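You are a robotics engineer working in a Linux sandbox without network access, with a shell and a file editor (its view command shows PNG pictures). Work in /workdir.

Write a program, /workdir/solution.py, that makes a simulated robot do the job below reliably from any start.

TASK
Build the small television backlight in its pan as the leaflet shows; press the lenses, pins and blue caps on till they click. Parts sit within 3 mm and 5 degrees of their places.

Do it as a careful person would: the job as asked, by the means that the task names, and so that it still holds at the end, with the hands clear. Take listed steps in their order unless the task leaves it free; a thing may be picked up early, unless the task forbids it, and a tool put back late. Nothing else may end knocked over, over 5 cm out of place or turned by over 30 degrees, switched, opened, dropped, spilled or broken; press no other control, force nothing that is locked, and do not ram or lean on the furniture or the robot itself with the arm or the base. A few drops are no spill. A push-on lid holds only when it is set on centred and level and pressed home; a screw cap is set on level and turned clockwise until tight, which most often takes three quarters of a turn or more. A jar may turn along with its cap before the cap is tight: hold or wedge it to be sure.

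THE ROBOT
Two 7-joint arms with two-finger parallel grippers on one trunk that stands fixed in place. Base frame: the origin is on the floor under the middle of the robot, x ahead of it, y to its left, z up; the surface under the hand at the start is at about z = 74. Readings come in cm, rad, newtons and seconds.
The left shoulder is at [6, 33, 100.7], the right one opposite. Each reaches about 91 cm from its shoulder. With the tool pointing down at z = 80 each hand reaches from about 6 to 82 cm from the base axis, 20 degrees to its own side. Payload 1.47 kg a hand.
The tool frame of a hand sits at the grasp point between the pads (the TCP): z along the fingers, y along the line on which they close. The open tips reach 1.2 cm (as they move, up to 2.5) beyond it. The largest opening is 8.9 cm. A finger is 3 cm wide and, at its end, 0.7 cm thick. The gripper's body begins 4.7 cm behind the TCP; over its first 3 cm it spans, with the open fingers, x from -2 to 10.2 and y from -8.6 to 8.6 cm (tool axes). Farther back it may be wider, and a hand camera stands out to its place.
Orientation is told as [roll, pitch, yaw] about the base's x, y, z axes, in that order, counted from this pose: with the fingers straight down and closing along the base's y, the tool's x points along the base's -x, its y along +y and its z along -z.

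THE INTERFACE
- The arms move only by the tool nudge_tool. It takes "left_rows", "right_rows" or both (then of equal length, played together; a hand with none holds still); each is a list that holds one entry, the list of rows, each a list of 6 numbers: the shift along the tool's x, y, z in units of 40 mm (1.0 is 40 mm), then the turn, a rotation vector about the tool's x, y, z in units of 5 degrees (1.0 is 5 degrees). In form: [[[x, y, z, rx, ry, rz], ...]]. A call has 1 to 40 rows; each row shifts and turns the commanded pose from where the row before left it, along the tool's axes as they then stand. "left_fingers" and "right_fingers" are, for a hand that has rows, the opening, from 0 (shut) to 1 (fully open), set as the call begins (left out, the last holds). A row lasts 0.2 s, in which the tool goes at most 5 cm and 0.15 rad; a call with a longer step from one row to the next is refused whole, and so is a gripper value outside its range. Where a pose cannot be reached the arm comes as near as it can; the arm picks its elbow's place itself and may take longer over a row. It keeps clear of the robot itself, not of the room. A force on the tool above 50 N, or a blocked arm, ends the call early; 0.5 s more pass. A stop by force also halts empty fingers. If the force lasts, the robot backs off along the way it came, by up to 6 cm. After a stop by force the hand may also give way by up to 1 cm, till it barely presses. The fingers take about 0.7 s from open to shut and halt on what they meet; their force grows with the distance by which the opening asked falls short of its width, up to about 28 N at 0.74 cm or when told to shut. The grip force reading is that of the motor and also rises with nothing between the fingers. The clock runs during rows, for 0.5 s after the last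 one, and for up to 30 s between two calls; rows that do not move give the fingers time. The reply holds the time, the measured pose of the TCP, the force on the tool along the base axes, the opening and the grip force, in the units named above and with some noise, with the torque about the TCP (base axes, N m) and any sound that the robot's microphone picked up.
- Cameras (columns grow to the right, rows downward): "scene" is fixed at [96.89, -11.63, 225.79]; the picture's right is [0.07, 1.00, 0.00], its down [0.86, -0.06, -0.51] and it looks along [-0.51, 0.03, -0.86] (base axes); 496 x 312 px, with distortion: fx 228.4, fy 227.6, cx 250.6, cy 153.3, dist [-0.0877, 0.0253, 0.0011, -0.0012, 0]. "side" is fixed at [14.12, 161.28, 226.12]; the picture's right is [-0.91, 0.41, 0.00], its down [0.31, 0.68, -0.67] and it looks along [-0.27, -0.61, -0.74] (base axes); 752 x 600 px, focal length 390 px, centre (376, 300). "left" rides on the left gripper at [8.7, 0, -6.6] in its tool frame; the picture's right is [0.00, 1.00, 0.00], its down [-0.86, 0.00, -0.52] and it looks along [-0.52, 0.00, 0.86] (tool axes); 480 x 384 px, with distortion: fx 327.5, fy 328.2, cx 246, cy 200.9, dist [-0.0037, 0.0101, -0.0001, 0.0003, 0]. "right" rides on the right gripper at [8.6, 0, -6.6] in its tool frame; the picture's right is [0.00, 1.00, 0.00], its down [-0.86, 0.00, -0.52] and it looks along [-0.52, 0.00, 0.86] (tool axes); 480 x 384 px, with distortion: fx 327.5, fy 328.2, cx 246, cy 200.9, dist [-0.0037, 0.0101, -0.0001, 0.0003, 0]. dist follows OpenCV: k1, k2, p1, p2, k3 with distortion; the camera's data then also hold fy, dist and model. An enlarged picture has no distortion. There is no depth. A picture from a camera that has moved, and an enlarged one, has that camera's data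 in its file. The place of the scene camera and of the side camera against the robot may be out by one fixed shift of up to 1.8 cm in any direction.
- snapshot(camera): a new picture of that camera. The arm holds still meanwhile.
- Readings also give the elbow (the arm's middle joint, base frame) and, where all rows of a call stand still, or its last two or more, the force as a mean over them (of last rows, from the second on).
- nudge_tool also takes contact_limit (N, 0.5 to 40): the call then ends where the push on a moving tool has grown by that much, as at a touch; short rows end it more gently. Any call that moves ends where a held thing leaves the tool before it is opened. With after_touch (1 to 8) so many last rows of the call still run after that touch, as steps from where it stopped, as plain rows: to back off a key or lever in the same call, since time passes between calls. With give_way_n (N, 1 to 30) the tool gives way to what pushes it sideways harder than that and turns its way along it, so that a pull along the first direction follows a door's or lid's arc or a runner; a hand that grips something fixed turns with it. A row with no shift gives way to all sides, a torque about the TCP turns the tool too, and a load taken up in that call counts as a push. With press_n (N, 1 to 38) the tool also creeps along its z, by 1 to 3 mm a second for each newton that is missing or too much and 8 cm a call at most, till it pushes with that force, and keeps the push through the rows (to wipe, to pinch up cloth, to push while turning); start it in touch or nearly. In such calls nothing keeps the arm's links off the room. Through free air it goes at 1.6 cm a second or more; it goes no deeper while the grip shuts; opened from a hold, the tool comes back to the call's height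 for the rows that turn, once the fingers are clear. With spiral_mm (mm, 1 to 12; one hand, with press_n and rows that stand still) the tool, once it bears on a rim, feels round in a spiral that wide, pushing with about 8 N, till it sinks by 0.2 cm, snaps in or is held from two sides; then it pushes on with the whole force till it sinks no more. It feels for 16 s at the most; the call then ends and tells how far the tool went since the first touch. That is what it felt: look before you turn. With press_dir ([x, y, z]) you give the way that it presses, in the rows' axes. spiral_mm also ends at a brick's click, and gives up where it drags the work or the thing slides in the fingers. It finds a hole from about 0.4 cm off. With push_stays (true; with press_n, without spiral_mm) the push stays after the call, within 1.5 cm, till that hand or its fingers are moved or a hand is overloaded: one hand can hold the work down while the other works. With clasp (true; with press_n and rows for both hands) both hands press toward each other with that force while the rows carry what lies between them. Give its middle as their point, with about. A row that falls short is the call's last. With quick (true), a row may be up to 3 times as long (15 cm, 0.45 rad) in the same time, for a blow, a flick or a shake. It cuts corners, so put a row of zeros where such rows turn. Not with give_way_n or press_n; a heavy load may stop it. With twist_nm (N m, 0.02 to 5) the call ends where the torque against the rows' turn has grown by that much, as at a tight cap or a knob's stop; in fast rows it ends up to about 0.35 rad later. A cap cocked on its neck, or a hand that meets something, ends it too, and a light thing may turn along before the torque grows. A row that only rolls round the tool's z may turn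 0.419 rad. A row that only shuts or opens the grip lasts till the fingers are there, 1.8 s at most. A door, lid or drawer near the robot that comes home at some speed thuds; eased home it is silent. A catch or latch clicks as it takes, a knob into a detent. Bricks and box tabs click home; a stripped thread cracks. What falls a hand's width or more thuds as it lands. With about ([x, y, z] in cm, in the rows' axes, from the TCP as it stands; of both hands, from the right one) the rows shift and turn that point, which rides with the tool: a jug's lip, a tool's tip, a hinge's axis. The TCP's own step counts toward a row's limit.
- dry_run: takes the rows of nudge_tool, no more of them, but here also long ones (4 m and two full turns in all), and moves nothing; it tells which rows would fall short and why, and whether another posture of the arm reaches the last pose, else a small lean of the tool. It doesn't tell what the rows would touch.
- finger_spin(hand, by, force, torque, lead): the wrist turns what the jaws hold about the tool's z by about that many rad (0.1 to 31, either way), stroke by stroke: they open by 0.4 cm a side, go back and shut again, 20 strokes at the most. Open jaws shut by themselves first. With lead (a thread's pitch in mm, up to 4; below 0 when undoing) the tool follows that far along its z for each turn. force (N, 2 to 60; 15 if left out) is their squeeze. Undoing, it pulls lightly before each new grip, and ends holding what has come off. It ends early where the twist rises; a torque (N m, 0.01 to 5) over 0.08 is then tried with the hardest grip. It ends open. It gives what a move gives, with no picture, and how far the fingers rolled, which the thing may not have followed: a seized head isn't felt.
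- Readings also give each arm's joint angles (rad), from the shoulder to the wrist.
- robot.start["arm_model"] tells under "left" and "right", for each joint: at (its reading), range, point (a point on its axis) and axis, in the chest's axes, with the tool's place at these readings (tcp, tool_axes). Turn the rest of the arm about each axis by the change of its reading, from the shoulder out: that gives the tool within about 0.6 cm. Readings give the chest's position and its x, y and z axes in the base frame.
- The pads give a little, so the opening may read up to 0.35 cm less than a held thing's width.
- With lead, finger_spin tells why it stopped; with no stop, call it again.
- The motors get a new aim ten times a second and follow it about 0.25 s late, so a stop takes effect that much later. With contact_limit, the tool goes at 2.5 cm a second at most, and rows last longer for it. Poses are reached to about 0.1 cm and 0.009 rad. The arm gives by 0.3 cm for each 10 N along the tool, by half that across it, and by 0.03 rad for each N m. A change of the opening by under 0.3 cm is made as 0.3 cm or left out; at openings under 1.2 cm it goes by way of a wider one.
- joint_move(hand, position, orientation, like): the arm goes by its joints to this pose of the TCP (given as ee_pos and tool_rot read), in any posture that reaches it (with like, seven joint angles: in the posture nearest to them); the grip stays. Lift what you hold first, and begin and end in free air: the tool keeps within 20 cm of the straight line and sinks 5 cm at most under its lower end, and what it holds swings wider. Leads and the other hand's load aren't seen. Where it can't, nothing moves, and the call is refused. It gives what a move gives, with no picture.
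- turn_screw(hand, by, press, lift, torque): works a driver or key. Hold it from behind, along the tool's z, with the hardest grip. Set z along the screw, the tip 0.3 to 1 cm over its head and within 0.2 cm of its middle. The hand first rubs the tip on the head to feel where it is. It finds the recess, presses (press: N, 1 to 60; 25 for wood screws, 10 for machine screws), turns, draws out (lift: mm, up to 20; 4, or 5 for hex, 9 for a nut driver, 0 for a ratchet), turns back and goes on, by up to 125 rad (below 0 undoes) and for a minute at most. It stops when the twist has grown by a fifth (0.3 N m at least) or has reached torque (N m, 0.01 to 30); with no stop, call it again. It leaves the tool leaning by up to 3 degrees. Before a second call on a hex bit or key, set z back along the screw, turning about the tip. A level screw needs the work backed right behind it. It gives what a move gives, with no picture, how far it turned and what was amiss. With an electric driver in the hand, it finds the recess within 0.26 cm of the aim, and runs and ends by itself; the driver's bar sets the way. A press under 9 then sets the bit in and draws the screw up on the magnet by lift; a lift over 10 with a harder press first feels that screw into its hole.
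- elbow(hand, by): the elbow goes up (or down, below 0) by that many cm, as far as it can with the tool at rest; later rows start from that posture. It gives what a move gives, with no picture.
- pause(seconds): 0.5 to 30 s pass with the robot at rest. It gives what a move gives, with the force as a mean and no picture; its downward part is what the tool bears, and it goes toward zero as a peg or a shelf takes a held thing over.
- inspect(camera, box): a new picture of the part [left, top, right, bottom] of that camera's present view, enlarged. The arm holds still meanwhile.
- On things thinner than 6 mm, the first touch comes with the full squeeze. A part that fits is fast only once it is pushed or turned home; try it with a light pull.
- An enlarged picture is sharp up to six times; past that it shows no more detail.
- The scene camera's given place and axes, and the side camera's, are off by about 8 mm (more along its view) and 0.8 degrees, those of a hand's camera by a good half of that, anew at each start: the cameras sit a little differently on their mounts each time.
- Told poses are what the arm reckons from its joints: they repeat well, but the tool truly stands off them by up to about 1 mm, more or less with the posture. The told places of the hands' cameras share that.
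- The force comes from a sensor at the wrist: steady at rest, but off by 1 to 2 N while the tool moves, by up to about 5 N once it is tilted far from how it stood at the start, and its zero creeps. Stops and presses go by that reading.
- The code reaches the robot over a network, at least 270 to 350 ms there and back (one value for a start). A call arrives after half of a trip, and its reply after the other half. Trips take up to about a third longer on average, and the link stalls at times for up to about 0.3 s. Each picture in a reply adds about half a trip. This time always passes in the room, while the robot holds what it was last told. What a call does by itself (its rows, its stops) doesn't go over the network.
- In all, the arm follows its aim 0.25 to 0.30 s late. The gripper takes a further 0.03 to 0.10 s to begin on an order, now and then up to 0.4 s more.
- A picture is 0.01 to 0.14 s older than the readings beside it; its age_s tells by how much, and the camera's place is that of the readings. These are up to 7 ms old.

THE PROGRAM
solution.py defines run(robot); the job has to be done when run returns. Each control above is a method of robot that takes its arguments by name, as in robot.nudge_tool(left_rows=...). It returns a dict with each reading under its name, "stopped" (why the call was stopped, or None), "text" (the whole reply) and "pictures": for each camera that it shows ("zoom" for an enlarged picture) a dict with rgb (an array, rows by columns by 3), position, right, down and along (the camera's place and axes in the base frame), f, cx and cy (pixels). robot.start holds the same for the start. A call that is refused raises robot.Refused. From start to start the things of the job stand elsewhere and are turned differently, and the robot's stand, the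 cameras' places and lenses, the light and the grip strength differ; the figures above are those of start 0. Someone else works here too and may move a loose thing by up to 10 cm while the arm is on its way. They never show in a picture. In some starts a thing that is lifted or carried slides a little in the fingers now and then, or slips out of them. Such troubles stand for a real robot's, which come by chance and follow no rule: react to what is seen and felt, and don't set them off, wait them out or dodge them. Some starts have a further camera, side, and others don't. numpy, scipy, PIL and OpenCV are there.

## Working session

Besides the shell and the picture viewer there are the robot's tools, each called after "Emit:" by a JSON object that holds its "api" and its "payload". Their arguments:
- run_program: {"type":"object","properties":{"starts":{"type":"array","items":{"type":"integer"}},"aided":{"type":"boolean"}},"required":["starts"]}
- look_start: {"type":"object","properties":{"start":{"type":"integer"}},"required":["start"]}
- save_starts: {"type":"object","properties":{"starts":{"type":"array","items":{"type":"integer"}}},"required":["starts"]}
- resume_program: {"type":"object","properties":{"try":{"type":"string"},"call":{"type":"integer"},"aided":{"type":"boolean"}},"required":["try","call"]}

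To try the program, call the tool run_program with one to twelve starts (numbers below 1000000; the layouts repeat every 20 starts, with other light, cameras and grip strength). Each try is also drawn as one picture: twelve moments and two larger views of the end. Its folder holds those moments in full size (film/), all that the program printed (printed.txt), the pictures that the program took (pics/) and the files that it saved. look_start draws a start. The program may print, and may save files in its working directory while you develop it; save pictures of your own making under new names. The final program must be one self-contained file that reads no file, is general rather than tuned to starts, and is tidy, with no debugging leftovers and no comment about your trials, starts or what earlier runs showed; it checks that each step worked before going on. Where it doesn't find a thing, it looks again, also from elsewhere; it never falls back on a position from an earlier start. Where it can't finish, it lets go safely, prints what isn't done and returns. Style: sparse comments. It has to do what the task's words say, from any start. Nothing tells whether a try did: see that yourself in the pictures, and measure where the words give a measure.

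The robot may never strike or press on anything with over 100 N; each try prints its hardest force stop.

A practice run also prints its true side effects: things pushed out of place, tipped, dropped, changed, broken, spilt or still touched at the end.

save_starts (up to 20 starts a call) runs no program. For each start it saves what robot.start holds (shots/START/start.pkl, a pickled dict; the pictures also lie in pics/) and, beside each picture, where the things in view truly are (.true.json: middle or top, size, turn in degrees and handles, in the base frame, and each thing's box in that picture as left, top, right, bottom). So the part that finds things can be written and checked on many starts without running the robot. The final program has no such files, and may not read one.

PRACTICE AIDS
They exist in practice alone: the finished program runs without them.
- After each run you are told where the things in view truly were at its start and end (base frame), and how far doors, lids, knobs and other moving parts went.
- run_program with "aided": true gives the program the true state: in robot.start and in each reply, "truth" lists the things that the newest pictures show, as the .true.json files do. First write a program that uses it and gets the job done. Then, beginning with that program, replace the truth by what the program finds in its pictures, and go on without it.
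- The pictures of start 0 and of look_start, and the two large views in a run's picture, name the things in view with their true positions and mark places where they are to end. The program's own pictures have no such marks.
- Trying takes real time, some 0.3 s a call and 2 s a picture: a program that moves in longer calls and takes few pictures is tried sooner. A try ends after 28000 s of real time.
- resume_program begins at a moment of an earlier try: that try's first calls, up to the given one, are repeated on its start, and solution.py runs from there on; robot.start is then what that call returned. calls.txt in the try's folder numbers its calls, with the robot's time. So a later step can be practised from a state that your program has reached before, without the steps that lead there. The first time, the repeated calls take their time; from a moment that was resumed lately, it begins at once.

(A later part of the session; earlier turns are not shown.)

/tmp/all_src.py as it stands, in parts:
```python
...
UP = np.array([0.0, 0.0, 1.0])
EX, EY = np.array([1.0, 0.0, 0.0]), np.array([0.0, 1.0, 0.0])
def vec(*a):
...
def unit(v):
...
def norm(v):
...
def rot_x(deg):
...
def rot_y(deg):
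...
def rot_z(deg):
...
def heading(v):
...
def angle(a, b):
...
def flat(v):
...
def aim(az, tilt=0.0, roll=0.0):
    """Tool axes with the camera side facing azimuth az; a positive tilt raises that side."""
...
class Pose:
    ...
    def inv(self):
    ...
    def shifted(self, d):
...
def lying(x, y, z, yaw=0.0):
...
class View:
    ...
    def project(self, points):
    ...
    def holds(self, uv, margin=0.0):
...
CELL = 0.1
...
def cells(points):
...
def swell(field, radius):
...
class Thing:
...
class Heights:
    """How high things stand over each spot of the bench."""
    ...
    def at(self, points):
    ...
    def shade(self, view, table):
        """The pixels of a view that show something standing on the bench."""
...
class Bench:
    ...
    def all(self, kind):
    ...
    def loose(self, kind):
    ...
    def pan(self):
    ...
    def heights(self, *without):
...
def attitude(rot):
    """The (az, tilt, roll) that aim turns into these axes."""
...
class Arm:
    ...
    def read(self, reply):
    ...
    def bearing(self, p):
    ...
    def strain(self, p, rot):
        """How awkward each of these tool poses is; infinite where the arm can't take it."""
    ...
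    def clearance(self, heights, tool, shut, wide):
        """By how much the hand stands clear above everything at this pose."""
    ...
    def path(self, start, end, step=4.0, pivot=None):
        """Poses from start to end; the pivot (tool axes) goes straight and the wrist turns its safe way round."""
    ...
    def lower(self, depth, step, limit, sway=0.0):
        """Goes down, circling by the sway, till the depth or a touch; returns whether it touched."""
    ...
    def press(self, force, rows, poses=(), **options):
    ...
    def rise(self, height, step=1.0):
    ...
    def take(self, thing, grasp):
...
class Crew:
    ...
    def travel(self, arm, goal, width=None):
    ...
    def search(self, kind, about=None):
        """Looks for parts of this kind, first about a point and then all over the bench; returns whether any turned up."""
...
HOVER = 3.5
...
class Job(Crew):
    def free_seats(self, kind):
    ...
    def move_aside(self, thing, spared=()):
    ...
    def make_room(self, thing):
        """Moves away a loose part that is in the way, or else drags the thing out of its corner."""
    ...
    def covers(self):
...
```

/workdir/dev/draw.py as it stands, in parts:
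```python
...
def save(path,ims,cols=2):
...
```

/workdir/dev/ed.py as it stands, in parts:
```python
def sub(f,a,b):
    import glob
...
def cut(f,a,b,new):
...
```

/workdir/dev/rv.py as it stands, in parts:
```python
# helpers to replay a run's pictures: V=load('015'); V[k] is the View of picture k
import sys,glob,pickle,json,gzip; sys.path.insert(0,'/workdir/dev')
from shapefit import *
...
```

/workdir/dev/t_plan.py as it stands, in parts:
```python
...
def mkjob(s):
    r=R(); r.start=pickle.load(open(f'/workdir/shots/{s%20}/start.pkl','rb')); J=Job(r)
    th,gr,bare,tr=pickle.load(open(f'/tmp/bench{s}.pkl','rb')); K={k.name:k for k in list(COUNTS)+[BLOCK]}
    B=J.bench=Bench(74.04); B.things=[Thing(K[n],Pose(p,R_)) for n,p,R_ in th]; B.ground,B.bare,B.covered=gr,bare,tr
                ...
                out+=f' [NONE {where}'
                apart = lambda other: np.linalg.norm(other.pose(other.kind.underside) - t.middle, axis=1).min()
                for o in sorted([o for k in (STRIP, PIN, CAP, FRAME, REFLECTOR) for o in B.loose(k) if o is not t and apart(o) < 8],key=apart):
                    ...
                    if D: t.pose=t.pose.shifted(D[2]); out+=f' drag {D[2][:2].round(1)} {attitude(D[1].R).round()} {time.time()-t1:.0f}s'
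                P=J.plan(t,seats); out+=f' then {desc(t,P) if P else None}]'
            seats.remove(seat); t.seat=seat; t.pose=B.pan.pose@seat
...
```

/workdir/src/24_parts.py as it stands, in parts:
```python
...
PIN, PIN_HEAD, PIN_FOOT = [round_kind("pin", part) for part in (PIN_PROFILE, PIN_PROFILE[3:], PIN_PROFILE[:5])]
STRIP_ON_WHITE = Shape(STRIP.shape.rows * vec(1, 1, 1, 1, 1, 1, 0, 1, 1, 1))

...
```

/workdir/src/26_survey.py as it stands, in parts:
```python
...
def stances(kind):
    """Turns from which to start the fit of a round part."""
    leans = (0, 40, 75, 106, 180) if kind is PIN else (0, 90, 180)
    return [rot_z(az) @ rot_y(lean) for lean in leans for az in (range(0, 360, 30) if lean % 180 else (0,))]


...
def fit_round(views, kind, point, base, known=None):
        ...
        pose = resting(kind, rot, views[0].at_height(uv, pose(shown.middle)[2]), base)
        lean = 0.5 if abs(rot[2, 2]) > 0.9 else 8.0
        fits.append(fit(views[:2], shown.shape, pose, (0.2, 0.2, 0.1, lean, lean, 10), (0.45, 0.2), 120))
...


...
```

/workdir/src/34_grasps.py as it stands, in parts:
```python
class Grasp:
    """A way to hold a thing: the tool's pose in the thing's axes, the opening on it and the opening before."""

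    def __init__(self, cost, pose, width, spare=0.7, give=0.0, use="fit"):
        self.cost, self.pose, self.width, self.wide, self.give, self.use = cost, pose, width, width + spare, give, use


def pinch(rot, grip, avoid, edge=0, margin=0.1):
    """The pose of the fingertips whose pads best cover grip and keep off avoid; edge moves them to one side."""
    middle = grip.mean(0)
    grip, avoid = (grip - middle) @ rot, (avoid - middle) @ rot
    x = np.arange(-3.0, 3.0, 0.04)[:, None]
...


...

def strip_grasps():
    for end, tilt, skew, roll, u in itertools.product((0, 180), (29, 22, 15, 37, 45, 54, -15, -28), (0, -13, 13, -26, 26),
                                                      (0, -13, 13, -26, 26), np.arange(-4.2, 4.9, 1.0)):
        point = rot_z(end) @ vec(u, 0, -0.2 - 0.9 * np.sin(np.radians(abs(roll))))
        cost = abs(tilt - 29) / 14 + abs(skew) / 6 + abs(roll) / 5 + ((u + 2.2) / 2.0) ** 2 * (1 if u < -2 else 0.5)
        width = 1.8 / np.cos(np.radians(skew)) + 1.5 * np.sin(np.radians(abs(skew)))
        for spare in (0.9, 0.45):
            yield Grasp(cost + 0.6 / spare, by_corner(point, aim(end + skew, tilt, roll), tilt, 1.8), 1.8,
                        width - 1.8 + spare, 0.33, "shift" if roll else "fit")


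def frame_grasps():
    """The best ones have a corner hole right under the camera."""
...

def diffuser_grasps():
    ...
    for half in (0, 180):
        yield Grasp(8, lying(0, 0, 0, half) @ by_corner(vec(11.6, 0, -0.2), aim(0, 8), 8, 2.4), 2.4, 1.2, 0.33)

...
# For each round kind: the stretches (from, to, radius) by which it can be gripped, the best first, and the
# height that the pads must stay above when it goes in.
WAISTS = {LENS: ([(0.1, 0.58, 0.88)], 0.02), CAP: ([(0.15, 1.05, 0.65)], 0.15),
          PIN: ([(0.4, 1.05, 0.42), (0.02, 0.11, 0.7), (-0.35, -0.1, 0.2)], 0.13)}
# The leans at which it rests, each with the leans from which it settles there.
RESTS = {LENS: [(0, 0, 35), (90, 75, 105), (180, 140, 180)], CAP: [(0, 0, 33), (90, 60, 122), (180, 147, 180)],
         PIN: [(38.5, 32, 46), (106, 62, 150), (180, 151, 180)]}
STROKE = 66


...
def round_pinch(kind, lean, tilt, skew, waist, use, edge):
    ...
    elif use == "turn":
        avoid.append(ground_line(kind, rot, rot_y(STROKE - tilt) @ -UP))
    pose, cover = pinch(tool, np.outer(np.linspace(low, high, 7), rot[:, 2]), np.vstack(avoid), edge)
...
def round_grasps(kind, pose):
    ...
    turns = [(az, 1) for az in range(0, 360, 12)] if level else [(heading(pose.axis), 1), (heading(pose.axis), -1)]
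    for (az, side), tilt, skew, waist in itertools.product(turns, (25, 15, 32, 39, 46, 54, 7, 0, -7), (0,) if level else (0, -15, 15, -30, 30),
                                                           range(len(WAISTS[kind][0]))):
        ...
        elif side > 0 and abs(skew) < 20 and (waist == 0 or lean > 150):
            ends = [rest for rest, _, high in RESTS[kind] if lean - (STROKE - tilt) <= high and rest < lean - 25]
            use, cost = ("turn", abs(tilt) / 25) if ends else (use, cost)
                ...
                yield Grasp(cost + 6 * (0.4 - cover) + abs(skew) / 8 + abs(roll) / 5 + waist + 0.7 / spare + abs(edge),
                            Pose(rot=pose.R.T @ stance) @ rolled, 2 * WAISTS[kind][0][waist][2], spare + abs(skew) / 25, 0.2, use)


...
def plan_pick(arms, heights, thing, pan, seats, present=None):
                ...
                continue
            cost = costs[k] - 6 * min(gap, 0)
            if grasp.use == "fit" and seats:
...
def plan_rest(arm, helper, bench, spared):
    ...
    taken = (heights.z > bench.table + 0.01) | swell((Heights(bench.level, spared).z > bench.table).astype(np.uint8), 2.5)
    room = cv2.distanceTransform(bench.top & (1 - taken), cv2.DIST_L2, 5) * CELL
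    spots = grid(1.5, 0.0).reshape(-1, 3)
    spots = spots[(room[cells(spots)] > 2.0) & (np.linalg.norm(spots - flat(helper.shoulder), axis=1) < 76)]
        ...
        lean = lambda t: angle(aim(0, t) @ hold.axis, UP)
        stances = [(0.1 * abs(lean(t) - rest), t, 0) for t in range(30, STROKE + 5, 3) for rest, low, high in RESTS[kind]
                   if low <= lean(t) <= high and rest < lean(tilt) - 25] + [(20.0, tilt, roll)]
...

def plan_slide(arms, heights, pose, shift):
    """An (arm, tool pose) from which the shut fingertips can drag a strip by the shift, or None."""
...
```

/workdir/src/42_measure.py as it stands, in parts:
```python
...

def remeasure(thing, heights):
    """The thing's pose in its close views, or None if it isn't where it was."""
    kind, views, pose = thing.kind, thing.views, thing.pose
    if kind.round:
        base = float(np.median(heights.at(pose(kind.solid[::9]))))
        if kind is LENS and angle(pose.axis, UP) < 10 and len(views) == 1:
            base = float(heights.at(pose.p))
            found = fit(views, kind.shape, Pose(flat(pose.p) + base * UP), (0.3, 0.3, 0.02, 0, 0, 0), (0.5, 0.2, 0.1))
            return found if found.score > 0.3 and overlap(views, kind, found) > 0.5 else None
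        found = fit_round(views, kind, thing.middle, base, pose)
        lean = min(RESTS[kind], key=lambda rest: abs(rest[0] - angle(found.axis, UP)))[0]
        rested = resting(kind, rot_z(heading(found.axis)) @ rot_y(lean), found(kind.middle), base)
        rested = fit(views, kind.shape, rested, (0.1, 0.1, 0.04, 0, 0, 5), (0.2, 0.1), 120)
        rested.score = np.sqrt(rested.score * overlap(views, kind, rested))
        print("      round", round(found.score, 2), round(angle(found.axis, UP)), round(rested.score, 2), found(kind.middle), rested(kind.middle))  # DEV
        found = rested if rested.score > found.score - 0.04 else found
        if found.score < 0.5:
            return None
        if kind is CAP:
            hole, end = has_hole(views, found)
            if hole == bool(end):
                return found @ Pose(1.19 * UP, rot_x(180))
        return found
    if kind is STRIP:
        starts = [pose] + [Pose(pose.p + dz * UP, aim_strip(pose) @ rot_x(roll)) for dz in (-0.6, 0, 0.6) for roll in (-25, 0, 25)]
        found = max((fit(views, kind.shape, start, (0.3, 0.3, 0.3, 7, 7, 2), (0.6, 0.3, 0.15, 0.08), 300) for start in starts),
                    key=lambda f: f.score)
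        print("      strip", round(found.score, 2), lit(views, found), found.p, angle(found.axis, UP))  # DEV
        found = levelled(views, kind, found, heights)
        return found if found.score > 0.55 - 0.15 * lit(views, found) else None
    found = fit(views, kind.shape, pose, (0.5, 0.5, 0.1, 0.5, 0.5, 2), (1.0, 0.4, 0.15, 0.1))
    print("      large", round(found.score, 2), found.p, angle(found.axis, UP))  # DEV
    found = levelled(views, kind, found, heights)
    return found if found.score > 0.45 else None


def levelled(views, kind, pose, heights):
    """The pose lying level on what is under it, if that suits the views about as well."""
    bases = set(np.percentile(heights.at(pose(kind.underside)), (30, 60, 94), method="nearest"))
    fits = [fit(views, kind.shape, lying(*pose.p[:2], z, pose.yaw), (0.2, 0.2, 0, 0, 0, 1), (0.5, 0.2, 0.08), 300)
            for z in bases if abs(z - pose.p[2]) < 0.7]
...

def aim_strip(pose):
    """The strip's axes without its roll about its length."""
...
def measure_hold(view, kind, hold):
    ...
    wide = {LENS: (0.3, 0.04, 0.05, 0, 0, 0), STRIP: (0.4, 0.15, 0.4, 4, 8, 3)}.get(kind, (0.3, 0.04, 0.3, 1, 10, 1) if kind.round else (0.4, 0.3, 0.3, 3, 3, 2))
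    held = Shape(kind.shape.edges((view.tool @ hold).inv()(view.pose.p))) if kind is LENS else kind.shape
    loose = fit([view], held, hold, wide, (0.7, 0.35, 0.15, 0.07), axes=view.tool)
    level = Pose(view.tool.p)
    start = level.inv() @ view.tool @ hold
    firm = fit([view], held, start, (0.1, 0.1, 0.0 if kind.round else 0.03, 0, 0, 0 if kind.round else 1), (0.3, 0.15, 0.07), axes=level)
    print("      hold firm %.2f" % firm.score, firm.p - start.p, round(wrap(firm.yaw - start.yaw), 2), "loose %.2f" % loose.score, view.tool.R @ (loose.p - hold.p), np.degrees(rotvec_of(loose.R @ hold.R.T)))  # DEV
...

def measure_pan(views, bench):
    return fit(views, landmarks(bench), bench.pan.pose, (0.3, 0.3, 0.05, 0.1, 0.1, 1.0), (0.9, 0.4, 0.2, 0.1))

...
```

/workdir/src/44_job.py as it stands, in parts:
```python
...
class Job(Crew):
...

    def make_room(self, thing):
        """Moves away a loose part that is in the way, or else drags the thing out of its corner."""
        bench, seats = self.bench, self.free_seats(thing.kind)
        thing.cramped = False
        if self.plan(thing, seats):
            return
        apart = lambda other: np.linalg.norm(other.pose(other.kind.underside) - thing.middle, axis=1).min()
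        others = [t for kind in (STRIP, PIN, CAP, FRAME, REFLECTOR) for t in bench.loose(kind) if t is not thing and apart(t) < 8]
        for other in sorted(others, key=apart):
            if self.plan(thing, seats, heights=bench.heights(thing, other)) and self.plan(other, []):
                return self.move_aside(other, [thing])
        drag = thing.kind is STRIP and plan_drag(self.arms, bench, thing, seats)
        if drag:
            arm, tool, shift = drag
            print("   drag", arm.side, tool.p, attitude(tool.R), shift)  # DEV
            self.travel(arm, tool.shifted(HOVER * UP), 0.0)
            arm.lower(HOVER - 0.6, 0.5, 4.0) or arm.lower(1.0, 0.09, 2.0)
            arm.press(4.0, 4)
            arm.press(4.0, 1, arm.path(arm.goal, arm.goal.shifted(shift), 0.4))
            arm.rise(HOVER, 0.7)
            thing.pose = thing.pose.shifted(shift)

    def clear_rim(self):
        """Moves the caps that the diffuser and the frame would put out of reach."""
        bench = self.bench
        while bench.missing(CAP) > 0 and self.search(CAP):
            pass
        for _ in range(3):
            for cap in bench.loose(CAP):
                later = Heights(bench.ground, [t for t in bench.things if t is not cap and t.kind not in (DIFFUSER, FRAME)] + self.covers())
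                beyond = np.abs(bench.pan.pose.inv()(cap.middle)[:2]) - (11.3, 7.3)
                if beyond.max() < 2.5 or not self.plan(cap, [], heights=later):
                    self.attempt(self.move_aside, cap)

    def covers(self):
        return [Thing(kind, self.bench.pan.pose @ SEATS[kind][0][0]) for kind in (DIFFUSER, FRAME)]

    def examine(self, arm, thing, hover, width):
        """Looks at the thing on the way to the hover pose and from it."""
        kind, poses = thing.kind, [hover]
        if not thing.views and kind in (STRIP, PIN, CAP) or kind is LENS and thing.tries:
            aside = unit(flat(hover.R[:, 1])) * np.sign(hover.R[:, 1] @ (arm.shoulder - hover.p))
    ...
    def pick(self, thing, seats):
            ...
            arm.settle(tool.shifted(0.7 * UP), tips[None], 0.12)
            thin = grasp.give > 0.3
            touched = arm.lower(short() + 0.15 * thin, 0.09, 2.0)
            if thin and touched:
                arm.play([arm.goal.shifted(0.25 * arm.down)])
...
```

```bash
cd /workdir; cat > /tmp/e.py <<'E'
import sys; sys.path.insert(0,'/workdir/dev')
from ed import *
cut('42','def remeasure','def aim_strip','''def remeasure(thing, heights):
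    """The thing's pose in its close views, or None if it isn't where it was."""
    kind, views, pose = thing.kind, thing.views, thing.pose
    if kind.round:
        return remeasure_round(views, kind, pose, heights)
    if kind is STRIP:
        return remeasure_strip(views, pose, heights)
    found = fit(views, kind.shape, pose, (0.5, 0.5, 0.1, 0.5, 0.5, 2), (1.0, 0.4, 0.15, 0.1))
    print("      large", round(found.score, 2), found.p, angle(found.axis, UP))  # DEV
    found = levelled(views, kind, kind.shape, found, heights)
    return found if found.score > 0.45 else None


def remeasure_round(views, kind, pose, heights):
    if len(views) == 1 and kind is LENS:
        found = fit(views, kind.shape, lying(*pose.p[:2], heights.at(pose.p)), (0.3, 0.3, 0.02, 0, 0, 0), (0.5, 0.2, 0.1))
        return found if found.score > 0.3 and overlap(views, kind, found) > 0.5 else None
    base = float(np.median(heights.at(pose(kind.solid[::9]))))
    found = fit_round(views, kind, pose(exposed(kind, pose.R).middle), base, pose)
    lean = min(RESTS[kind], key=lambda rest: abs(rest[0] - angle(found.axis, UP)))[0]
    rested = resting(kind, rot_z(heading(found.axis)) @ rot_y(lean), found(kind.middle), base)
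    rested = fit(views, exposed(kind, rested.R).shape, rested, (0.1, 0.1, 0.04, 0, 0, 5), (0.2, 0.1), 120)
    rested.score = np.sqrt(rested.score * overlap(views, kind, rested))
    print("      round", round(found.score, 2), round(angle(found.axis, UP)), round(rested.score, 2), found(kind.middle), rested(kind.middle))  # DEV
    found = rested if rested.score > found.score - 0.04 else found
    if found.score < (0.64 if kind is LENS else 0.5):
        return None
    if kind is CAP:
        hole, end = has_hole(views, found)
        if hole == bool(end):
            return found @ Pose(1.19 * UP, rot_x(180))
    return found


def remeasure_strip(views, pose, heights):
    for view in views:
        view.hidden |= heights.shade(view, pose(STRIP.hull)[:, 2].max() + 0.2)
    starts = [pose] + [Pose(pose.p + dz * UP, aim_strip(pose) @ rot_x(roll)) for dz in (-0.6, 0, 0.6) for roll in (-25, 0, 25)]
    starts += [pose @ Pose(u * EX) for u in (-1.2, 1.2)]
    found = None
    for shape in (STRIP.shape, STRIP_ON_WHITE):
        fits = [fit(views, shape, start, (0.3, 0.3, 0.3, 7, 7, 2), (0.6, 0.3, 0.15, 0.08), 300) for start in starts]
        best = max(fits, key=lambda f: f.score + 0.1 * lit(views, f))
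        print("      strip", round(best.score, 2), lit(views, best), best.p, angle(best.axis, UP))  # DEV
        best = levelled(views, STRIP, shape, best, heights)
        found = best if found is None or best.score > found.score + 0.1 else found
        if found.score > 0.75:
            break
    leds = lit(views, found)
    if not leds and any(view.holds(view.project(found([(-2.7, 0, 0.25), (2.7, 0, 0.25)]))).any() for view in views):
        return None
    return found if found.score > 0.55 - 0.1 * leds else None


def levelled(views, kind, shape, pose, heights):
    """The pose lying level on what is under it, if that suits the views about as well."""
    bases = set(np.percentile(heights.at(pose(kind.underside)), (20, 60, 94), method="nearest"))
    fits = [fit(views, shape, lying(*pose.p[:2], z, pose.yaw), (0.2, 0.2, 0, 0, 0, 1), (0.5, 0.2, 0.08), 300)
            for z in bases if abs(z - pose.p[2]) < 0.7]
    best = max(fits, key=lambda f: f.score, default=pose)
    print("      level", round(best.score, 2), best.p)  # DEV
    return best if best.score > pose.score - 0.08 else pose


''')
sub('42','''if kind is LENS else kind.shape
    loose''','''if kind in (LENS, CAP) else kind.shape
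    loose''')
sub('42','''def measure_pan(views, bench):
    return fit(views, landmarks(bench), bench.pan.pose, (0.3, 0.3, 0.05, 0.1, 0.1, 1.0), (0.9, 0.4, 0.2, 0.1))''',
'''def measure_pan(views, bench, turning=1.0):
    leeway = (0.3, 0.3, 0.05, 0.1 * turning, 0.1 * turning, turning)
    return fit(views, landmarks(bench), bench.pan.pose, leeway, (0.9, 0.4, 0.2, 0.1))''')
sub('26','leans = (0, 40, 75, 106, 180) if kind is PIN else (0, 90, 180)','leans = {PIN: (0, 40, 75, 106, 180), LENS: (0, 18, 90, 162, 180), CAP: (0, 90, 180)}[kind]')
sub('26','lean = 0.5 if abs(rot[2, 2]) > 0.9 else 8.0','lean = 0.5 if abs(rot[2, 2]) > 0.99 else 8.0')
E
python3 /tmp/e.py; cat > /tmp/a.py <<'E'
import sys; sys.path.insert(0,'/workdir/dev')
from rv import *
import re
from t_plan import mkjob
# frame holds
for run in ('021_start61','021_start65','021_start66'):
  V=load(run); txt=open(V.dir+'/printed.txt').read().splitlines()
  for i,l in enumerate(txt):
    if 'pick frame' in l:
        k=[int(re.search(r'pic (\d+)',x).group(1)) for x in txt[:i] if '(pic' in x][-1]
        m=[x for x in txt[:i] if x.startswith('      level')][-1]; p=np.array(re.findall(r'\[(.*?)\]',m)[0].split(),float)
        tp,att=[np.array(x.split(),float) for x in re.findall(r'\[(.*?)\]',l)[:2]]
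        f=max([fit([V[k]],FRAME.shape,lying(*p,att[0]+d),(.3,.3,0,0,0,2),(1,.4,.15,.1)) for d in (0,90)],key=lambda f:f.score)
        print(run,k,round(f.score,2),f.p-p)
        hold=Pose(V[k+1].tool.p-2*UP,V[k+1].tool.R).inv()@f
        for j in (1,2):
            hold=measure_hold(V[k+j],FRAME,hold)
V=load('021_start60'); J=mkjob(20); B=J.bench; t=[t for t in B.all(STRIP) if t.pose.p[0]>70][0]
for k in (29,33,35): r=remeasure_strip([V[k],V[k+1]],t.pose,B.heights(t)); print(r.p,r.score,angle(r.axis,UP))
E
python3 /tmp/a.py
```

```text
021_start61 91 0.71 [-0.011 -0.023  0.   ]
      hold firm 0.71 [-0.079 -0.007 -0.036] -0.02 loose 0.63 [-0.063  0.269 -0.003] [-1.735 -4.15  -0.55 ]
      hold firm 0.76 [-0.002 -0.013 -0.074] 0.01 loose 0.78 [-0.014 -0.026 -0.222] [0.243 0.436 0.013]
021_start61 101 0.62 [-0.003 -0.025  0.   ]
      hold firm 0.70 [ 0.056  0.009 -0.031] 0.08 loose 0.71 [ 0.067  0.023 -0.137] [ 0.638  0.193 -0.044]
      hold firm 0.72 [ 0.003 -0.005 -0.074] 0.09 loose 0.73 [-0.008 -0.022 -0.203] [ 0.052  0.253 -0.077]
021_start61 109 0.59 [ 0.003 -0.043  0.   ]
      hold firm 0.71 [ 0.017  0.029 -0.01 ] -0.13 loose 0.71 [ 0.029  0.036 -0.116] [0.541 0.359 0.18 ]
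      hold firm 0.80 [-0.002 -0.012 -0.06 ] -0.0 loose 0.81 [-0.012 -0.024 -0.173] [0.326 0.244 0.029]
021_start65 37 0.69 [ 0.002 -0.022  0.   ]
      hold firm 0.80 [-0.025 -0.042  0.014] 0.08 loose 0.80 [-0.03  -0.046 -0.01 ] [-0.193  0.157 -0.097]
      hold firm 0.11 [-0.188 -0.054  0.001] -0.56 loose 0.23 [ 0.756 -0.109  0.13 ] [-1.411 -1.948  2.733]
021_start65 96 0.75 [ 0.005 -0.023  0.   ]
      hold firm 0.80 [ 0.06  -0.01   0.003] -0.0 loose 0.81 [ 0.051 -0.006 -0.005] [-0.337 -0.073 -0.032]
      hold firm 0.85 [ 0.005 -0.    -0.013] -0.03 loose 0.86 [-0.002  0.006 -0.069] [-0.373  0.118 -0.002]
021_start66 87 0.83 [ 0.017 -0.033  0.   ]
      hold firm 0.82 [ 0.039  0.043 -0.03 ] -0.03 loose 0.82 [ 0.031  0.046 -0.071] [-0.302  0.028  0.003]
      hold firm 0.79 [ 0.005  0.001 -0.029] -0.03 loose 0.79 [-0.009  0.006 -0.113] [-0.596  0.186 -0.02 ]
      strip 0.62 2 [74.716  8.509 74.183] 10.831871706577992
      level 0.52 [74.738  8.536 74.14 ]
      strip 0.73 2 [74.741  8.539 74.196] 3.8587671803140586
      level 0.69 [74.746  8.534 74.14 ]
[74.716  8.509 74.183] 0.6174795772420265 10.831871706577992
      strip 0.62 2 [74.585  8.593 73.932] 15.10301627687976
      level 0.5 [74.554  8.548 74.14 ]
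      strip 0.67 2 [74.578  8.595 74.023] 0.15354739317665653
      level 0.64 [74.574  8.553 74.14 ]
[74.585  8.593 73.932] 0.6173257321790913 15.10301627687976
      strip 0.62 2 [74.588  8.589 73.935] 15.31340772203101
      level 0.49 [74.559  8.545 74.14 ]
      strip 0.68 2 [74.553  8.512 74.176] 10.653409869939345
      level 0.66 [74.592  8.565 74.14 ]
[74.588  8.589 73.935] 0.6231832329473208 15.31340772203101
```

```bash
cd /workdir; cat > /tmp/a.py <<'E'
import sys; sys.path.insert(0,'/workdir/dev')
from rv import *
import re
from t_plan import mkjob
for s in range(60,68):
  run=f'021_start{s}'
  V=load(run); txt=open(V.dir+'/printed.txt').read().splitlines(); B=mkjob(s-40).bench; seen=[]
  for i,l in enumerate(txt):
    if l.startswith('      strip') and '(pic' in txt[i-1] and '(pic' in txt[i-2]:
        ks=[int(re.search(r'pic (\d+)',x).group(1)) for x in txt[i-2:i]]
        p=np.array(re.findall(r'\[(.*?)\]',l)[0].split(),float)
        t=min(B.all(STRIP),key=lambda t:norm(t.pose.p-p))
        if norm(t.pose.p-p)>1 or t in seen: continue
        seen.append(t); views=[V[k] for k in ks]; pose=t.pose; H=B.heights(t)
        for view in views: view.hidden |= H.shade(view, pose(STRIP.hull)[:, 2].max() + 0.2)
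        starts = [pose] + [Pose(pose.p + dz * UP, aim_strip(pose) @ rot_x(roll)) for dz in (-0.6, 0, 0.6) for roll in (-25, 0, 25)]
        out=f'{s} {p.round(0)}'
        for shape in (STRIP.shape,STRIP_ON_WHITE):
            b=max([fit(views, shape, start, (0.3, 0.3, 0.3, 7, 7, 2), (0.6, 0.3, 0.15, 0.08), 300) for start in starts],key=lambda f:f.score)
            out+=f' | {b.score:.2f} seen {b.seen:.2f} {b.p.round(2)} {angle(b.axis,UP):.1f} lit{lit(views,b)}'
        print(out,flush=True)
E
python3 /tmp/a.py
```

```text
60 [ 49. -25.  76.] | 0.95 seen 1.00 [ 48.82 -25.04  75.62] 19.9 lit2 | 0.95 seen 1.00 [ 48.82 -25.04  75.62] 20.0 lit2
60 [ 47. -43.  75.] | 0.92 seen 0.65 [ 47.43 -43.31  74.61] 28.4 lit1 | 0.92 seen 0.65 [ 47.43 -43.31  74.62] 28.8 lit1
60 [75.  9. 74.] | 0.62 seen 0.97 [74.72  8.51 74.18] 10.8 lit2 | 0.73 seen 0.93 [74.74  8.54 74.2 ] 3.9 lit2
61 [ 50. -19.  76.] | 0.90 seen 1.00 [ 49.57 -19.45  75.55] 0.4 lit2 | 0.90 seen 1.00 [ 49.56 -19.45  75.56] 0.2 lit2
61 [61.  9. 75.] | 0.81 seen 1.00 [61.1   9.05 75.28] 15.0 lit2 | 0.81 seen 1.00 [61.1   9.05 75.28] 15.3 lit2
61 [72. 15. 75.] | 0.78 seen 1.00 [72.38 14.91 74.92] 10.5 lit2 | 0.77 seen 1.00 [72.38 14.91 74.92] 10.4 lit2
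62 [ 54. -15.  75.] | 0.86 seen 1.00 [ 54.09 -15.13  74.8 ] 4.7 lit2 | 0.87 seen 1.00 [ 54.09 -15.13  74.8 ] 4.6 lit2
62 [ 53. -35.  75.] | 0.45 seen 1.00 [ 53.18 -35.35  74.53] 7.2 lit2 | 0.45 seen 1.00 [ 53.17 -35.36  74.52] 7.3 lit2
62 [80. -9. 74.] | 0.94 seen 0.69 [80.   -9.24 73.95] 2.3 lit2 | 0.94 seen 0.69 [80.   -9.24 73.95] 2.9 lit2
63 [54. -9. 75.] | 0.89 seen 1.00 [53.6  -8.99 75.45] 7.3 lit2 | 0.90 seen 1.00 [53.6  -8.99 75.45] 7.4 lit2
63 [ 60. -29.  74.] | 0.90 seen 0.43 [ 60.2  -29.45  73.96] 4.1 lit0 | 0.90 seen 0.43 [ 60.2  -29.45  73.97] 4.4 lit0
63 [ 58. -36.  74.] | 0.91 seen 1.00 [ 57.78 -36.11  74.06] 1.5 lit2 | 0.91 seen 1.00 [ 57.78 -36.11  74.07] 1.5 lit2
64 [67. 22. 75.] | 0.83 seen 1.00 [66.7  21.53 75.45] 21.2 lit2 | 0.83 seen 1.00 [66.7  21.53 75.45] 21.1 lit2
64 [ 60. -37.  74.] | 0.94 seen 1.00 [ 59.89 -37.29  74.49] 6.8 lit2 | 0.94 seen 1.00 [ 59.89 -37.29  74.49] 6.7 lit2
64 [ 53. -24.  74.] | 0.84 seen 0.88 [ 52.76 -24.15  74.47] 28.5 lit2 | 0.84 seen 0.88 [ 52.76 -24.15  74.47] 28.5 lit2
65 [70. 14. 75.] | 0.76 seen 1.00 [70.14 13.64 75.04] 14.2 lit2 | 0.78 seen 1.00 [70.15 13.62 75.06] 13.0 lit2
65 [ 57. -34.  74.] | 0.91 seen 1.00 [ 57.09 -34.19  73.96] 1.1 lit2 | 0.91 seen 1.00 [ 57.09 -34.19  73.96] 1.3 lit2
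65 [ 47. -32.  74.] | 0.92 seen 0.58 [ 47.45 -32.46  73.96] 1.3 lit2 | 0.92 seen 0.58 [ 47.46 -32.46  73.97] 1.4 lit2
66 [76. -6. 76.] | 0.90 seen 1.00 [76.29 -5.55 75.72] 0.9 lit2 | 0.90 seen 1.00 [76.29 -5.55 75.72] 0.8 lit2
66 [ 51. -17.  74.] | 0.93 seen 1.00 [ 50.58 -16.81  74.34] 11.7 lit2 | 0.93 seen 1.00 [ 50.58 -16.81  74.34] 11.8 lit2
66 [ 48. -38.  74.] | 0.93 seen 1.00 [ 47.53 -37.82  73.98] 1.0 lit2 | 0.93 seen 1.00 [ 47.53 -37.82  73.98] 1.0 lit2
67 [ 52. -39.  75.] | 0.92 seen 1.00 [ 52.24 -39.02  74.92] 1.5 lit2 | 0.92 seen 1.00 [ 52.24 -39.02  74.92] 1.5 lit2
67 [ 70. -10.  74.] | 0.91 seen 1.00 [ 70.28 -10.37  73.9 ] 0.9 lit2 | 0.91 seen 1.00 [ 70.28 -10.37  73.9 ] 1.0 lit2
67 [ 54. -55.  74.] | 0.91 seen 0.90 [ 54.24 -55.11  73.98] 0.9 lit2 | 0.91 seen 0.90 [ 54.24 -55.11  73.97] 0.5 lit2
```

```bash
cd /workdir; cat > /tmp/e.py <<'E'
import sys; sys.path.insert(0,'/workdir/dev')
from ed import *
sub('24','STRIP_ON_WHITE = Shape','STRIP_ON_ANY_GROUND = Shape')
cut('42','''    found = None
    for shape in (STRIP.shape''','def levelled','''    fits = [fit(views, STRIP_ON_ANY_GROUND, start, (0.3, 0.3, 0.3, 7, 7, 2), (0.6, 0.3, 0.15, 0.08), 300) for start in starts]
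    found = max(fits, key=lambda f: f.score + 0.1 * lit(views, f))
    print("      strip", round(found.score, 2), lit(views, found), found.p, angle(found.axis, UP))  # DEV
    found = levelled(views, STRIP, STRIP_ON_ANY_GROUND, found, heights)
    return found if found.score > (0.72, 0.5, 0.35)[lit(views, found)] else None


''')
sub('42','''(0.1, 0.1, 0.0 if kind.round else 0.03, 0, 0, 0 if kind.round else 1)''','''(0.1, 0.1, 0, 0, 0, 0 if kind.round else 1)''')
sub('42','''    held = Shape(kind.shape.edges((view.tool @ hold).inv()(view.pose.p))) if kind in (LENS, CAP) else kind.shape
''','''    held = STRIP_ON_ANY_GROUND if kind is STRIP else kind.shape
    if kind in (LENS, CAP):
        held = Shape(held.edges((view.tool @ hold).inv()(view.pose.p)))
''')
# grasps
cut('34','class Grasp','def pinch','''class Grasp:
    """A way to hold a thing: the tool's pose in the thing's axes, the opening on it and the opening before.

    The fingers may stop short by give; those of a thin grasp bear on the ground as they close."""

    def __init__(self, cost, pose, width, spare=0.7, give=0.0, use="fit", thin=False):
        self.cost, self.pose, self.width, self.wide = cost, pose, width, width + spare
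        self.give, self.use, self.thin = give, use, thin


''')
cut('34','def strip_grasps','def frame_grasps','''def strip_grasps():
    """Askew, the fingers only hold a strip that has air under it."""
    for end, tilt, skew, u in itertools.product((0, 180), (29, 22, 15, 37, 45, 54, -15, -28), (0, -13, 13, -26, 26),
                                                np.arange(-4.2, 4.9, 1.0)):
        pose = by_corner(rot_z(end) @ vec(u, 0, -0.55 if skew else -0.2), aim(end + skew, tilt), tilt, 1.8)
        cost = abs(tilt - 29) / 14 + abs(skew) / 6 + ((u + 2.2) / 2.0) ** 2 * (1 if u < -2 else 0.5)
        width = 1.8 / np.cos(np.radians(skew)) + 1.5 * np.sin(np.radians(abs(skew)))
        for spare in (0.9, 0.45):
            yield Grasp(cost + 0.6 / spare, pose, 1.8, width - 1.8 + spare, 0.1 if skew else 0.33, thin=not skew)


''')
sub('34','aim(0, 8), 8, 2.4), 2.4, 1.2, 0.33)','aim(0, 8), 8, 2.4), 2.4, 1.2, 0.33, thin=True)')
sub('34','''# height that the pads must stay above when it goes in.
WAISTS = {LENS: ([(0.1, 0.58, 0.88)], 0.02), CAP: ([(0.15, 1.05, 0.65)], 0.15),
          PIN: ([(0.4, 1.05, 0.42), (0.02, 0.11, 0.7), (-0.35, -0.1, 0.2)], 0.13)}''','''# height that the pads must stay above when it goes in, and by how much they may stop short.
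WAISTS = {LENS: ([(0.1, 0.58, 0.88)], 0.02, 0.38), CAP: ([(0.15, 1.05, 0.65)], 0.15, 0.6),
          PIN: ([(0.4, 1.05, 0.42), (0.02, 0.11, 0.7), (-0.35, -0.1, 0.2)], 0.13, 0.25)}''')
sub('34','RESTS = {LENS: [(0, 0, 35), (90, 75, 105), (180, 140, 180)]','RESTS = {LENS: [(0, 0, 45), (90, 80, 97), (180, 140, 180)]')
sub('34','STROKE = 66\n','STROKES = {LENS: 74, CAP: 66, PIN: 66}\n')
sub('34','rot_y(STROKE - tilt)','rot_y(STROKES[kind] - tilt)')
sub('34','(25, 15, 32, 39, 46, 54, 7, 0, -7)','(25, 15, 32, 39, 46, 54, 7, 0, -10)')
sub('34','lean - (STROKE - tilt)','lean - (STROKES[kind] - tilt)')
sub('34','spare + abs(skew) / 25, 0.2, use)','spare + abs(skew) / 25,\n                            WAISTS[kind][2], use)')
sub('34','cost = costs[k] - 6 * min(gap, 0)','cost = costs[k] - 6 * min(gap, 0) - 40 * min(gap + 0.22, 0)')
sub('34','for t in range(30, STROKE + 5, 3)','for t in range(30, STROKES[kind] + 5, 2)')
sub('34','''    room = cv2.distanceTransform(bench.top & (1 - taken), cv2.DIST_L2, 5) * CELL
''','''    top = bench.top if kind.round else 1 - swell(1 - swell(bench.top, 1.5), 1.5)
    room = cv2.distanceTransform(top & (1 - taken), cv2.DIST_L2, 5) * CELL
''')
cut('34','def plan_slide',None,'''def plan_slide(arms, heights, thing, shift):
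    """An (arm, tool pose) from which the shut fingertips can drag the thing by the shift, or None."""
    pose, middle = thing.pose, thing.middle
    if thing.kind is STRIP:
        points = [pose((u, 0, 0.16)) for u in (0, -1.2, 1.2, -4, 4)]
    else:
        points = [vec(*middle[:2], pose(thing.kind.underside)[:, 2].max() - 0.3 * (thing.kind is PIN))]
    for point, tilt, turned, arm in itertools.product(points, (20, 12, 32, -12, 45), (0, -35, 35, -70, 70, -100, 100), arms):
        tool = by_corner(point, aim(arm.bearing(middle) + turned, tilt), tilt, 0.0)
        way = [tool.shifted(t * shift) for t in np.linspace(0, 1, 2 + int(norm(shift)))]
        if arm.strain(*stack(way)).max() < 2 and all(arm.clearance(heights, p, 0.0, 0.0) > 0.05 for p in way):
            return arm, tool
    return None


def plan_drag(arms, bench, thing, seats):
    """The first leg (cost, arm, tool pose, shift) of a drag to where the thing is the easiest to take, or None."""
    kind, pose, heights, top = thing.kind, thing.pose, bench.heights(thing), bench.top
    under = pose(slab(4.9, 0.7, 0.0)[::23] if kind is STRIP else kind.middle + 0.8 * (kind.underside - kind.middle))
    sideways = unit(flat(pose.R[:, 1])) * (kind is STRIP)

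    def legs(start):
        for way in range(0, 360, 30):
            trail = start + np.outer(np.arange(0.5 * (not start.any()), 22.1, 0.5), rot_z(pose.yaw + way) @ EX)
            ground = heights.at(under + trail[:, None])
            ceiling = np.minimum(np.minimum.accumulate(ground), under[:, 2] + 0.1) + 0.12
            free = np.logical_and.accumulate(np.all((ground < ceiling) & (top[cells(under + trail[:, None])] > 0), axis=1))
            yield from [(trail[k], ground[k]) for k in (3, 7, 13, 21, 31, 43) if free[k]]

    firsts, ends = list(legs(np.zeros(3))), {}
    routes = [(norm(a), a, a, ground) for a, ground in firsts]
    routes += [(norm(a) + norm(b - a) + 6, a, b, ground) for a, _ in firsts for b, ground in legs(a)]
    for length, first, end, ground in sorted(routes, key=lambda route: route[0]):
        if np.mean(ground > ground.max() - 0.15) > 0.85:
            ends.setdefault(tuple(np.round(end / (1.5 + length / 10))), (length, first, end, ground.max()))
    best = None
    for length, first, end, base in list(ends.values())[:150]:
        if best and 0.4 * length + 3 > best[0]:
            break
        there = resting(kind, pose.R, thing.middle + end, base) if kind.round else lying(*(pose.p + end)[:2], base, pose.yaw)
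        plan = plan_pick(arms, heights, Thing(kind, there), bench.pan.pose, seats)
        cost = (plan[0] if plan else 60) + 0.4 * length + 4 / length
        shift = first / max(1.0, abs(first @ sideways) / 7, norm(first) / (18 if kind is STRIP else 4))
        slide = (not best or cost < best[0]) and plan_slide(arms, heights, thing, shift)
        best = (cost, *slide, shift) if slide else best
    return best
''')
cut('44','    def make_room','    def clear_rim','''    def make_room(self, thing):
        """Drags the thing out of its corner, or else moves away a loose part that is in the way."""
        bench, seats = self.bench, self.free_seats(thing.kind)
        thing.cramped = False
        if self.plan(thing, seats):
            return
        drag = (thing.kind is STRIP or thing.kind.round) and plan_drag(self.arms, bench, thing, seats)
        if not drag or drag[0] > 40:
            for other in self.neighbours(thing):
                if self.plan(thing, seats, heights=bench.heights(thing, other)) and self.plan(other, []):
                    return self.move_aside(other, [thing])
        if drag:
            self.drag(thing, *drag[1:])

    def neighbours(self, thing):
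        """The loose parts near the thing on which it doesn't rest, the nearest first."""
        bench, under = self.bench, thing.pose(thing.kind.underside)
        apart = lambda other: np.linalg.norm(other.pose(other.kind.underside) - thing.middle, axis=1).min()
        near = [t for kind in (STRIP, LENS, PIN, CAP, FRAME, REFLECTOR) for t in bench.loose(kind) if t is not thing and apart(t) < 8]
        rises = {t: Heights(bench.level, [t]).at(under) for t in near}
        bears = lambda t: np.mean((rises[t] > bench.table) & (np.abs(rises[t] - under[:, 2]) < 0.3)) > 0.02
        return sorted([t for t in near if not bears(t)], key=apart)

    def drag(self, thing, arm, tool, shift):
        print("   drag", thing.kind.name, arm.side, tool.p, attitude(tool.R), shift)  # DEV
        self.travel(arm, tool.shifted(HOVER * UP), 0.0)
        arm.lower(HOVER - 0.8, 0.5, 4.0) or arm.lower(1.4, 0.09, 2.0)
        arm.press(4.0, 4)
        arm.press(4.0, 1, arm.path(arm.goal, arm.goal.shifted(shift), 0.4))
        arm.rise(HOVER, 0.7)
        thing.pose = thing.pose.shifted(0.93 * shift)

''')
sub('44','''            thin = grasp.give > 0.3
            touched = arm.lower(short() + 0.15 * thin, 0.09, 2.0)
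            if thin and touched:''','''            touched = arm.lower(short() + 0.15 * grasp.thin, 0.09, 2.0)
            if grasp.thin and touched:''')
sub('44','''        if not thing.views and kind in (STRIP, PIN, CAP) or kind is LENS and thing.tries:''',
'''        on_stand = kind is LENS and thing.pose.p[2] > self.bench.table + 1.3 and not thing.tries and not thing.missed
        if not thing.views and (kind.round or kind is STRIP) and not on_stand:''')
E
python3 /tmp/e.py; cd dev; python3 - <<'E'
from ed import *
cut('dev/t_plan.py',"                apart = lambda other","                P=J.plan(t,seats); out+=f' then","""                for _ in range(3):
                    t1=time.time(); D=(kind is STRIP or kind.round) and plan_drag(J.arms,B,t,seats)
                    for o in J.neighbours(t) if not D or D[0]>40 else ():
                        if J.plan(t, seats, heights=B.heights(t, o)) and J.plan(o, []):
                            c,arm,gr=J.plan(o,[]); arm.at=arm.goal=o.pose@gr.pose; arm.width=gr.width; arm.take(o,gr)
                            T=plan_rest(arm,J.nearest(B.pan.pose.p),B,[t,*J.covers()]); Q=T@arm.hold
                            out+=f' move {o.kind.name} {o.pose.p[:2].round()} y{o.pose.yaw:.0f} -> {Q.p[:2].round()} y{Q.yaw:.0f}'; o.pose=Q; break
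                    else:
                        if D:
                            t.pose=t.pose.shifted(D[3]); out+=f' drag c{D[0]:.0f} {D[3][:2].round(1)} {attitude(D[2].R).round()} {time.time()-t1:.0f}s'
                            if kind is STRIP: t.pose=lying(*t.pose.p[:2],np.percentile(B.heights(t).at(t.pose(STRIP.underside)),70),t.pose.yaw)
                    if J.plan(t,seats): break
""")
E
(python3 t_plan.py 20 21 22 23 24 25 26 27 28 29 > /tmp/o1 2>&1 & python3 t_plan.py 30 31 32 33 34 35 36 37 38 39 > /tmp/o2 2>&1; wait); cat /tmp/o1 /tmp/o2 | sed 's/  */ /g'
```

```text
== 20
 strip [r 26.2 fit az86 t-17 r-26! @47,-43 lean25] [l 9.7 fit az-41 t28 r11 @75,9 lean10] 6.2
== 21
 diffuser [early cap @[ 60. -17.] r 3.2 fit az12 t-0 r0] 6.8
== 22
 strip [r 10.4 fit az122 t15 r-2 @54,-15 lean2] [NONE @80,-9 lean0 drag c63 [ 2.2 -3.3] [18. 20. -0.] 1s drag c63 [ 2.2 -3.3] [15. 32. 0.] 1s drag c63 [ 2.2 -3.3] [12. 32. 0.] 1s then None]
 diffuser [early cap @[86. 15.] NONE]
 cap [l 18.8 shift az-109 t7 r0 @72,14 lean90] 10.8
== 23
 strip [NONE @60,-29 lean0 move frame [ 56. -38.] y98 -> [ 58. -44.] y-180 then r 2.4 fit az-37 t29 r0] 7.6
== 24
 strip [NONE @53,-24 lean28 drag c5 [ 3.6 -1.7] [-51. 20. 0.] 2s then r 2.8 fit az6 t15 r0]
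 pin [l 21.7 shift az-39 t46 r-0 @84,-1 lean106] 8.3
== 25
 strip [NONE @47,-32 lean0 drag c5 [-2. 3.5] [-93. 20. 0.] 2s then l 1.9 fit az-91 t29 r-0] 10.0
== 26 6.7
== 27
 cap [l 9.0 turn az-4 t-0 r0 @62,-4 lean90] 6.3
== 28
 strip [l 20.8 fit az-92 t-13 r28! @63,-17 lean27]
 diffuser [r 7.9 fit az-84 t15 r10 @84,-53 lean0]
 cap [r 12.8 fit az-0 t25 r0 @85,-16 lean0] 3.5
== 29
 strip [NONE @57,-41 lean5 drag c5 [-0.6 -4. ] [-9. 20. 0.] 0s then r 2.4 fit az21 t22 r0]
 pin [l 21.2 shift az-53 t7 r0 @66,0 lean106] 3.2
== 30 5.7
== 31 6.7
== 32
 reflector [l 7.5 fit az94 t13 r-27 @86,22 lean0]
 diffuser [early cap @[73. 3.] r 1.9 fit az48 t25 r0] 5.1
== 33 7.2
== 34
 strip [r 7.7 fit az-37 t22 r-3 @51,-52 lean3] 6.4
== 35
 diffuser [early cap @[ 57. -20.] r 3.7 fit az72 t32 r0] 5.3
== 36 5.3
== 37 7.5
== 38
 reflector [r 6.7 fit az95 t13 r-27 @75,9 lean0] 6.1
== 39
 strip [NONE @45,-56 lean2 drag c5 [-4. -0.5] [ 4. 20. -0.] 1s then r 2.7 fit az-83 t22 r0] 7.7
```

```bash
cd /workdir/dev; python3 - <<'E'
from ed import *
sub('dev/t_plan.py','''    th,gr,bare,tr=pickle.load(open(f'/tmp/bench{s}.pkl','rb')); K''','''    if s<40: th,gr,bare,tr=pickle.load(open(f'/tmp/bench{s}.pkl','rb'))
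    else:
        import gzip,glob
        f=min(glob.glob(f'/workdir/runs/*_start{s}/state_*.pkl'),key=lambda f:int(f.split('_')[-1][:-4])); st=pickle.load(gzip.open(f))
        th=[(t[0],*t[1]) for t in st['things']]; tb,bare,tr,gr=st['maps']; gr=np.where(gr>tb+.2,gr,74.04).astype(np.float32)
    K''')
E
python3 t_plan.py 62 | sed 's/  */ /g'; cat > /tmp/a.py <<'E'
import sys; sys.path.insert(0,'/workdir/dev')
from t_plan import *
ims=[]
for s in sys.argv[1:]:
    B=mkjob(int(s)).bench; H=B.heights()
    im=np.stack([np.clip((H.z-74)*60,0,255),np.clip((H.z-74)*20,0,255),B.top*120],-1).astype(np.uint8)[::-1,::-1]; ims.append(cv2.resize(im,None,fx=.55,fy=.55,interpolation=cv2.INTER_AREA))
save('/workdir/out/m.png',ims,2)
E
python3 /tmp/a.py 62 63
```

```text
== 62
 strip [NONE @80,-9 lean0 drag c63 [ 0.3 -4. ] [18. 20. 0.] 1s drag c63 [-1.7 -3.6] [-20. 20. 0.] 1s drag c63 [ 3.6 -1.7] [13. 20. 0.] 1s then None]
 cap [l 21.4 shift az-82 t32 r0 @78,9 lean90] 5.5
```

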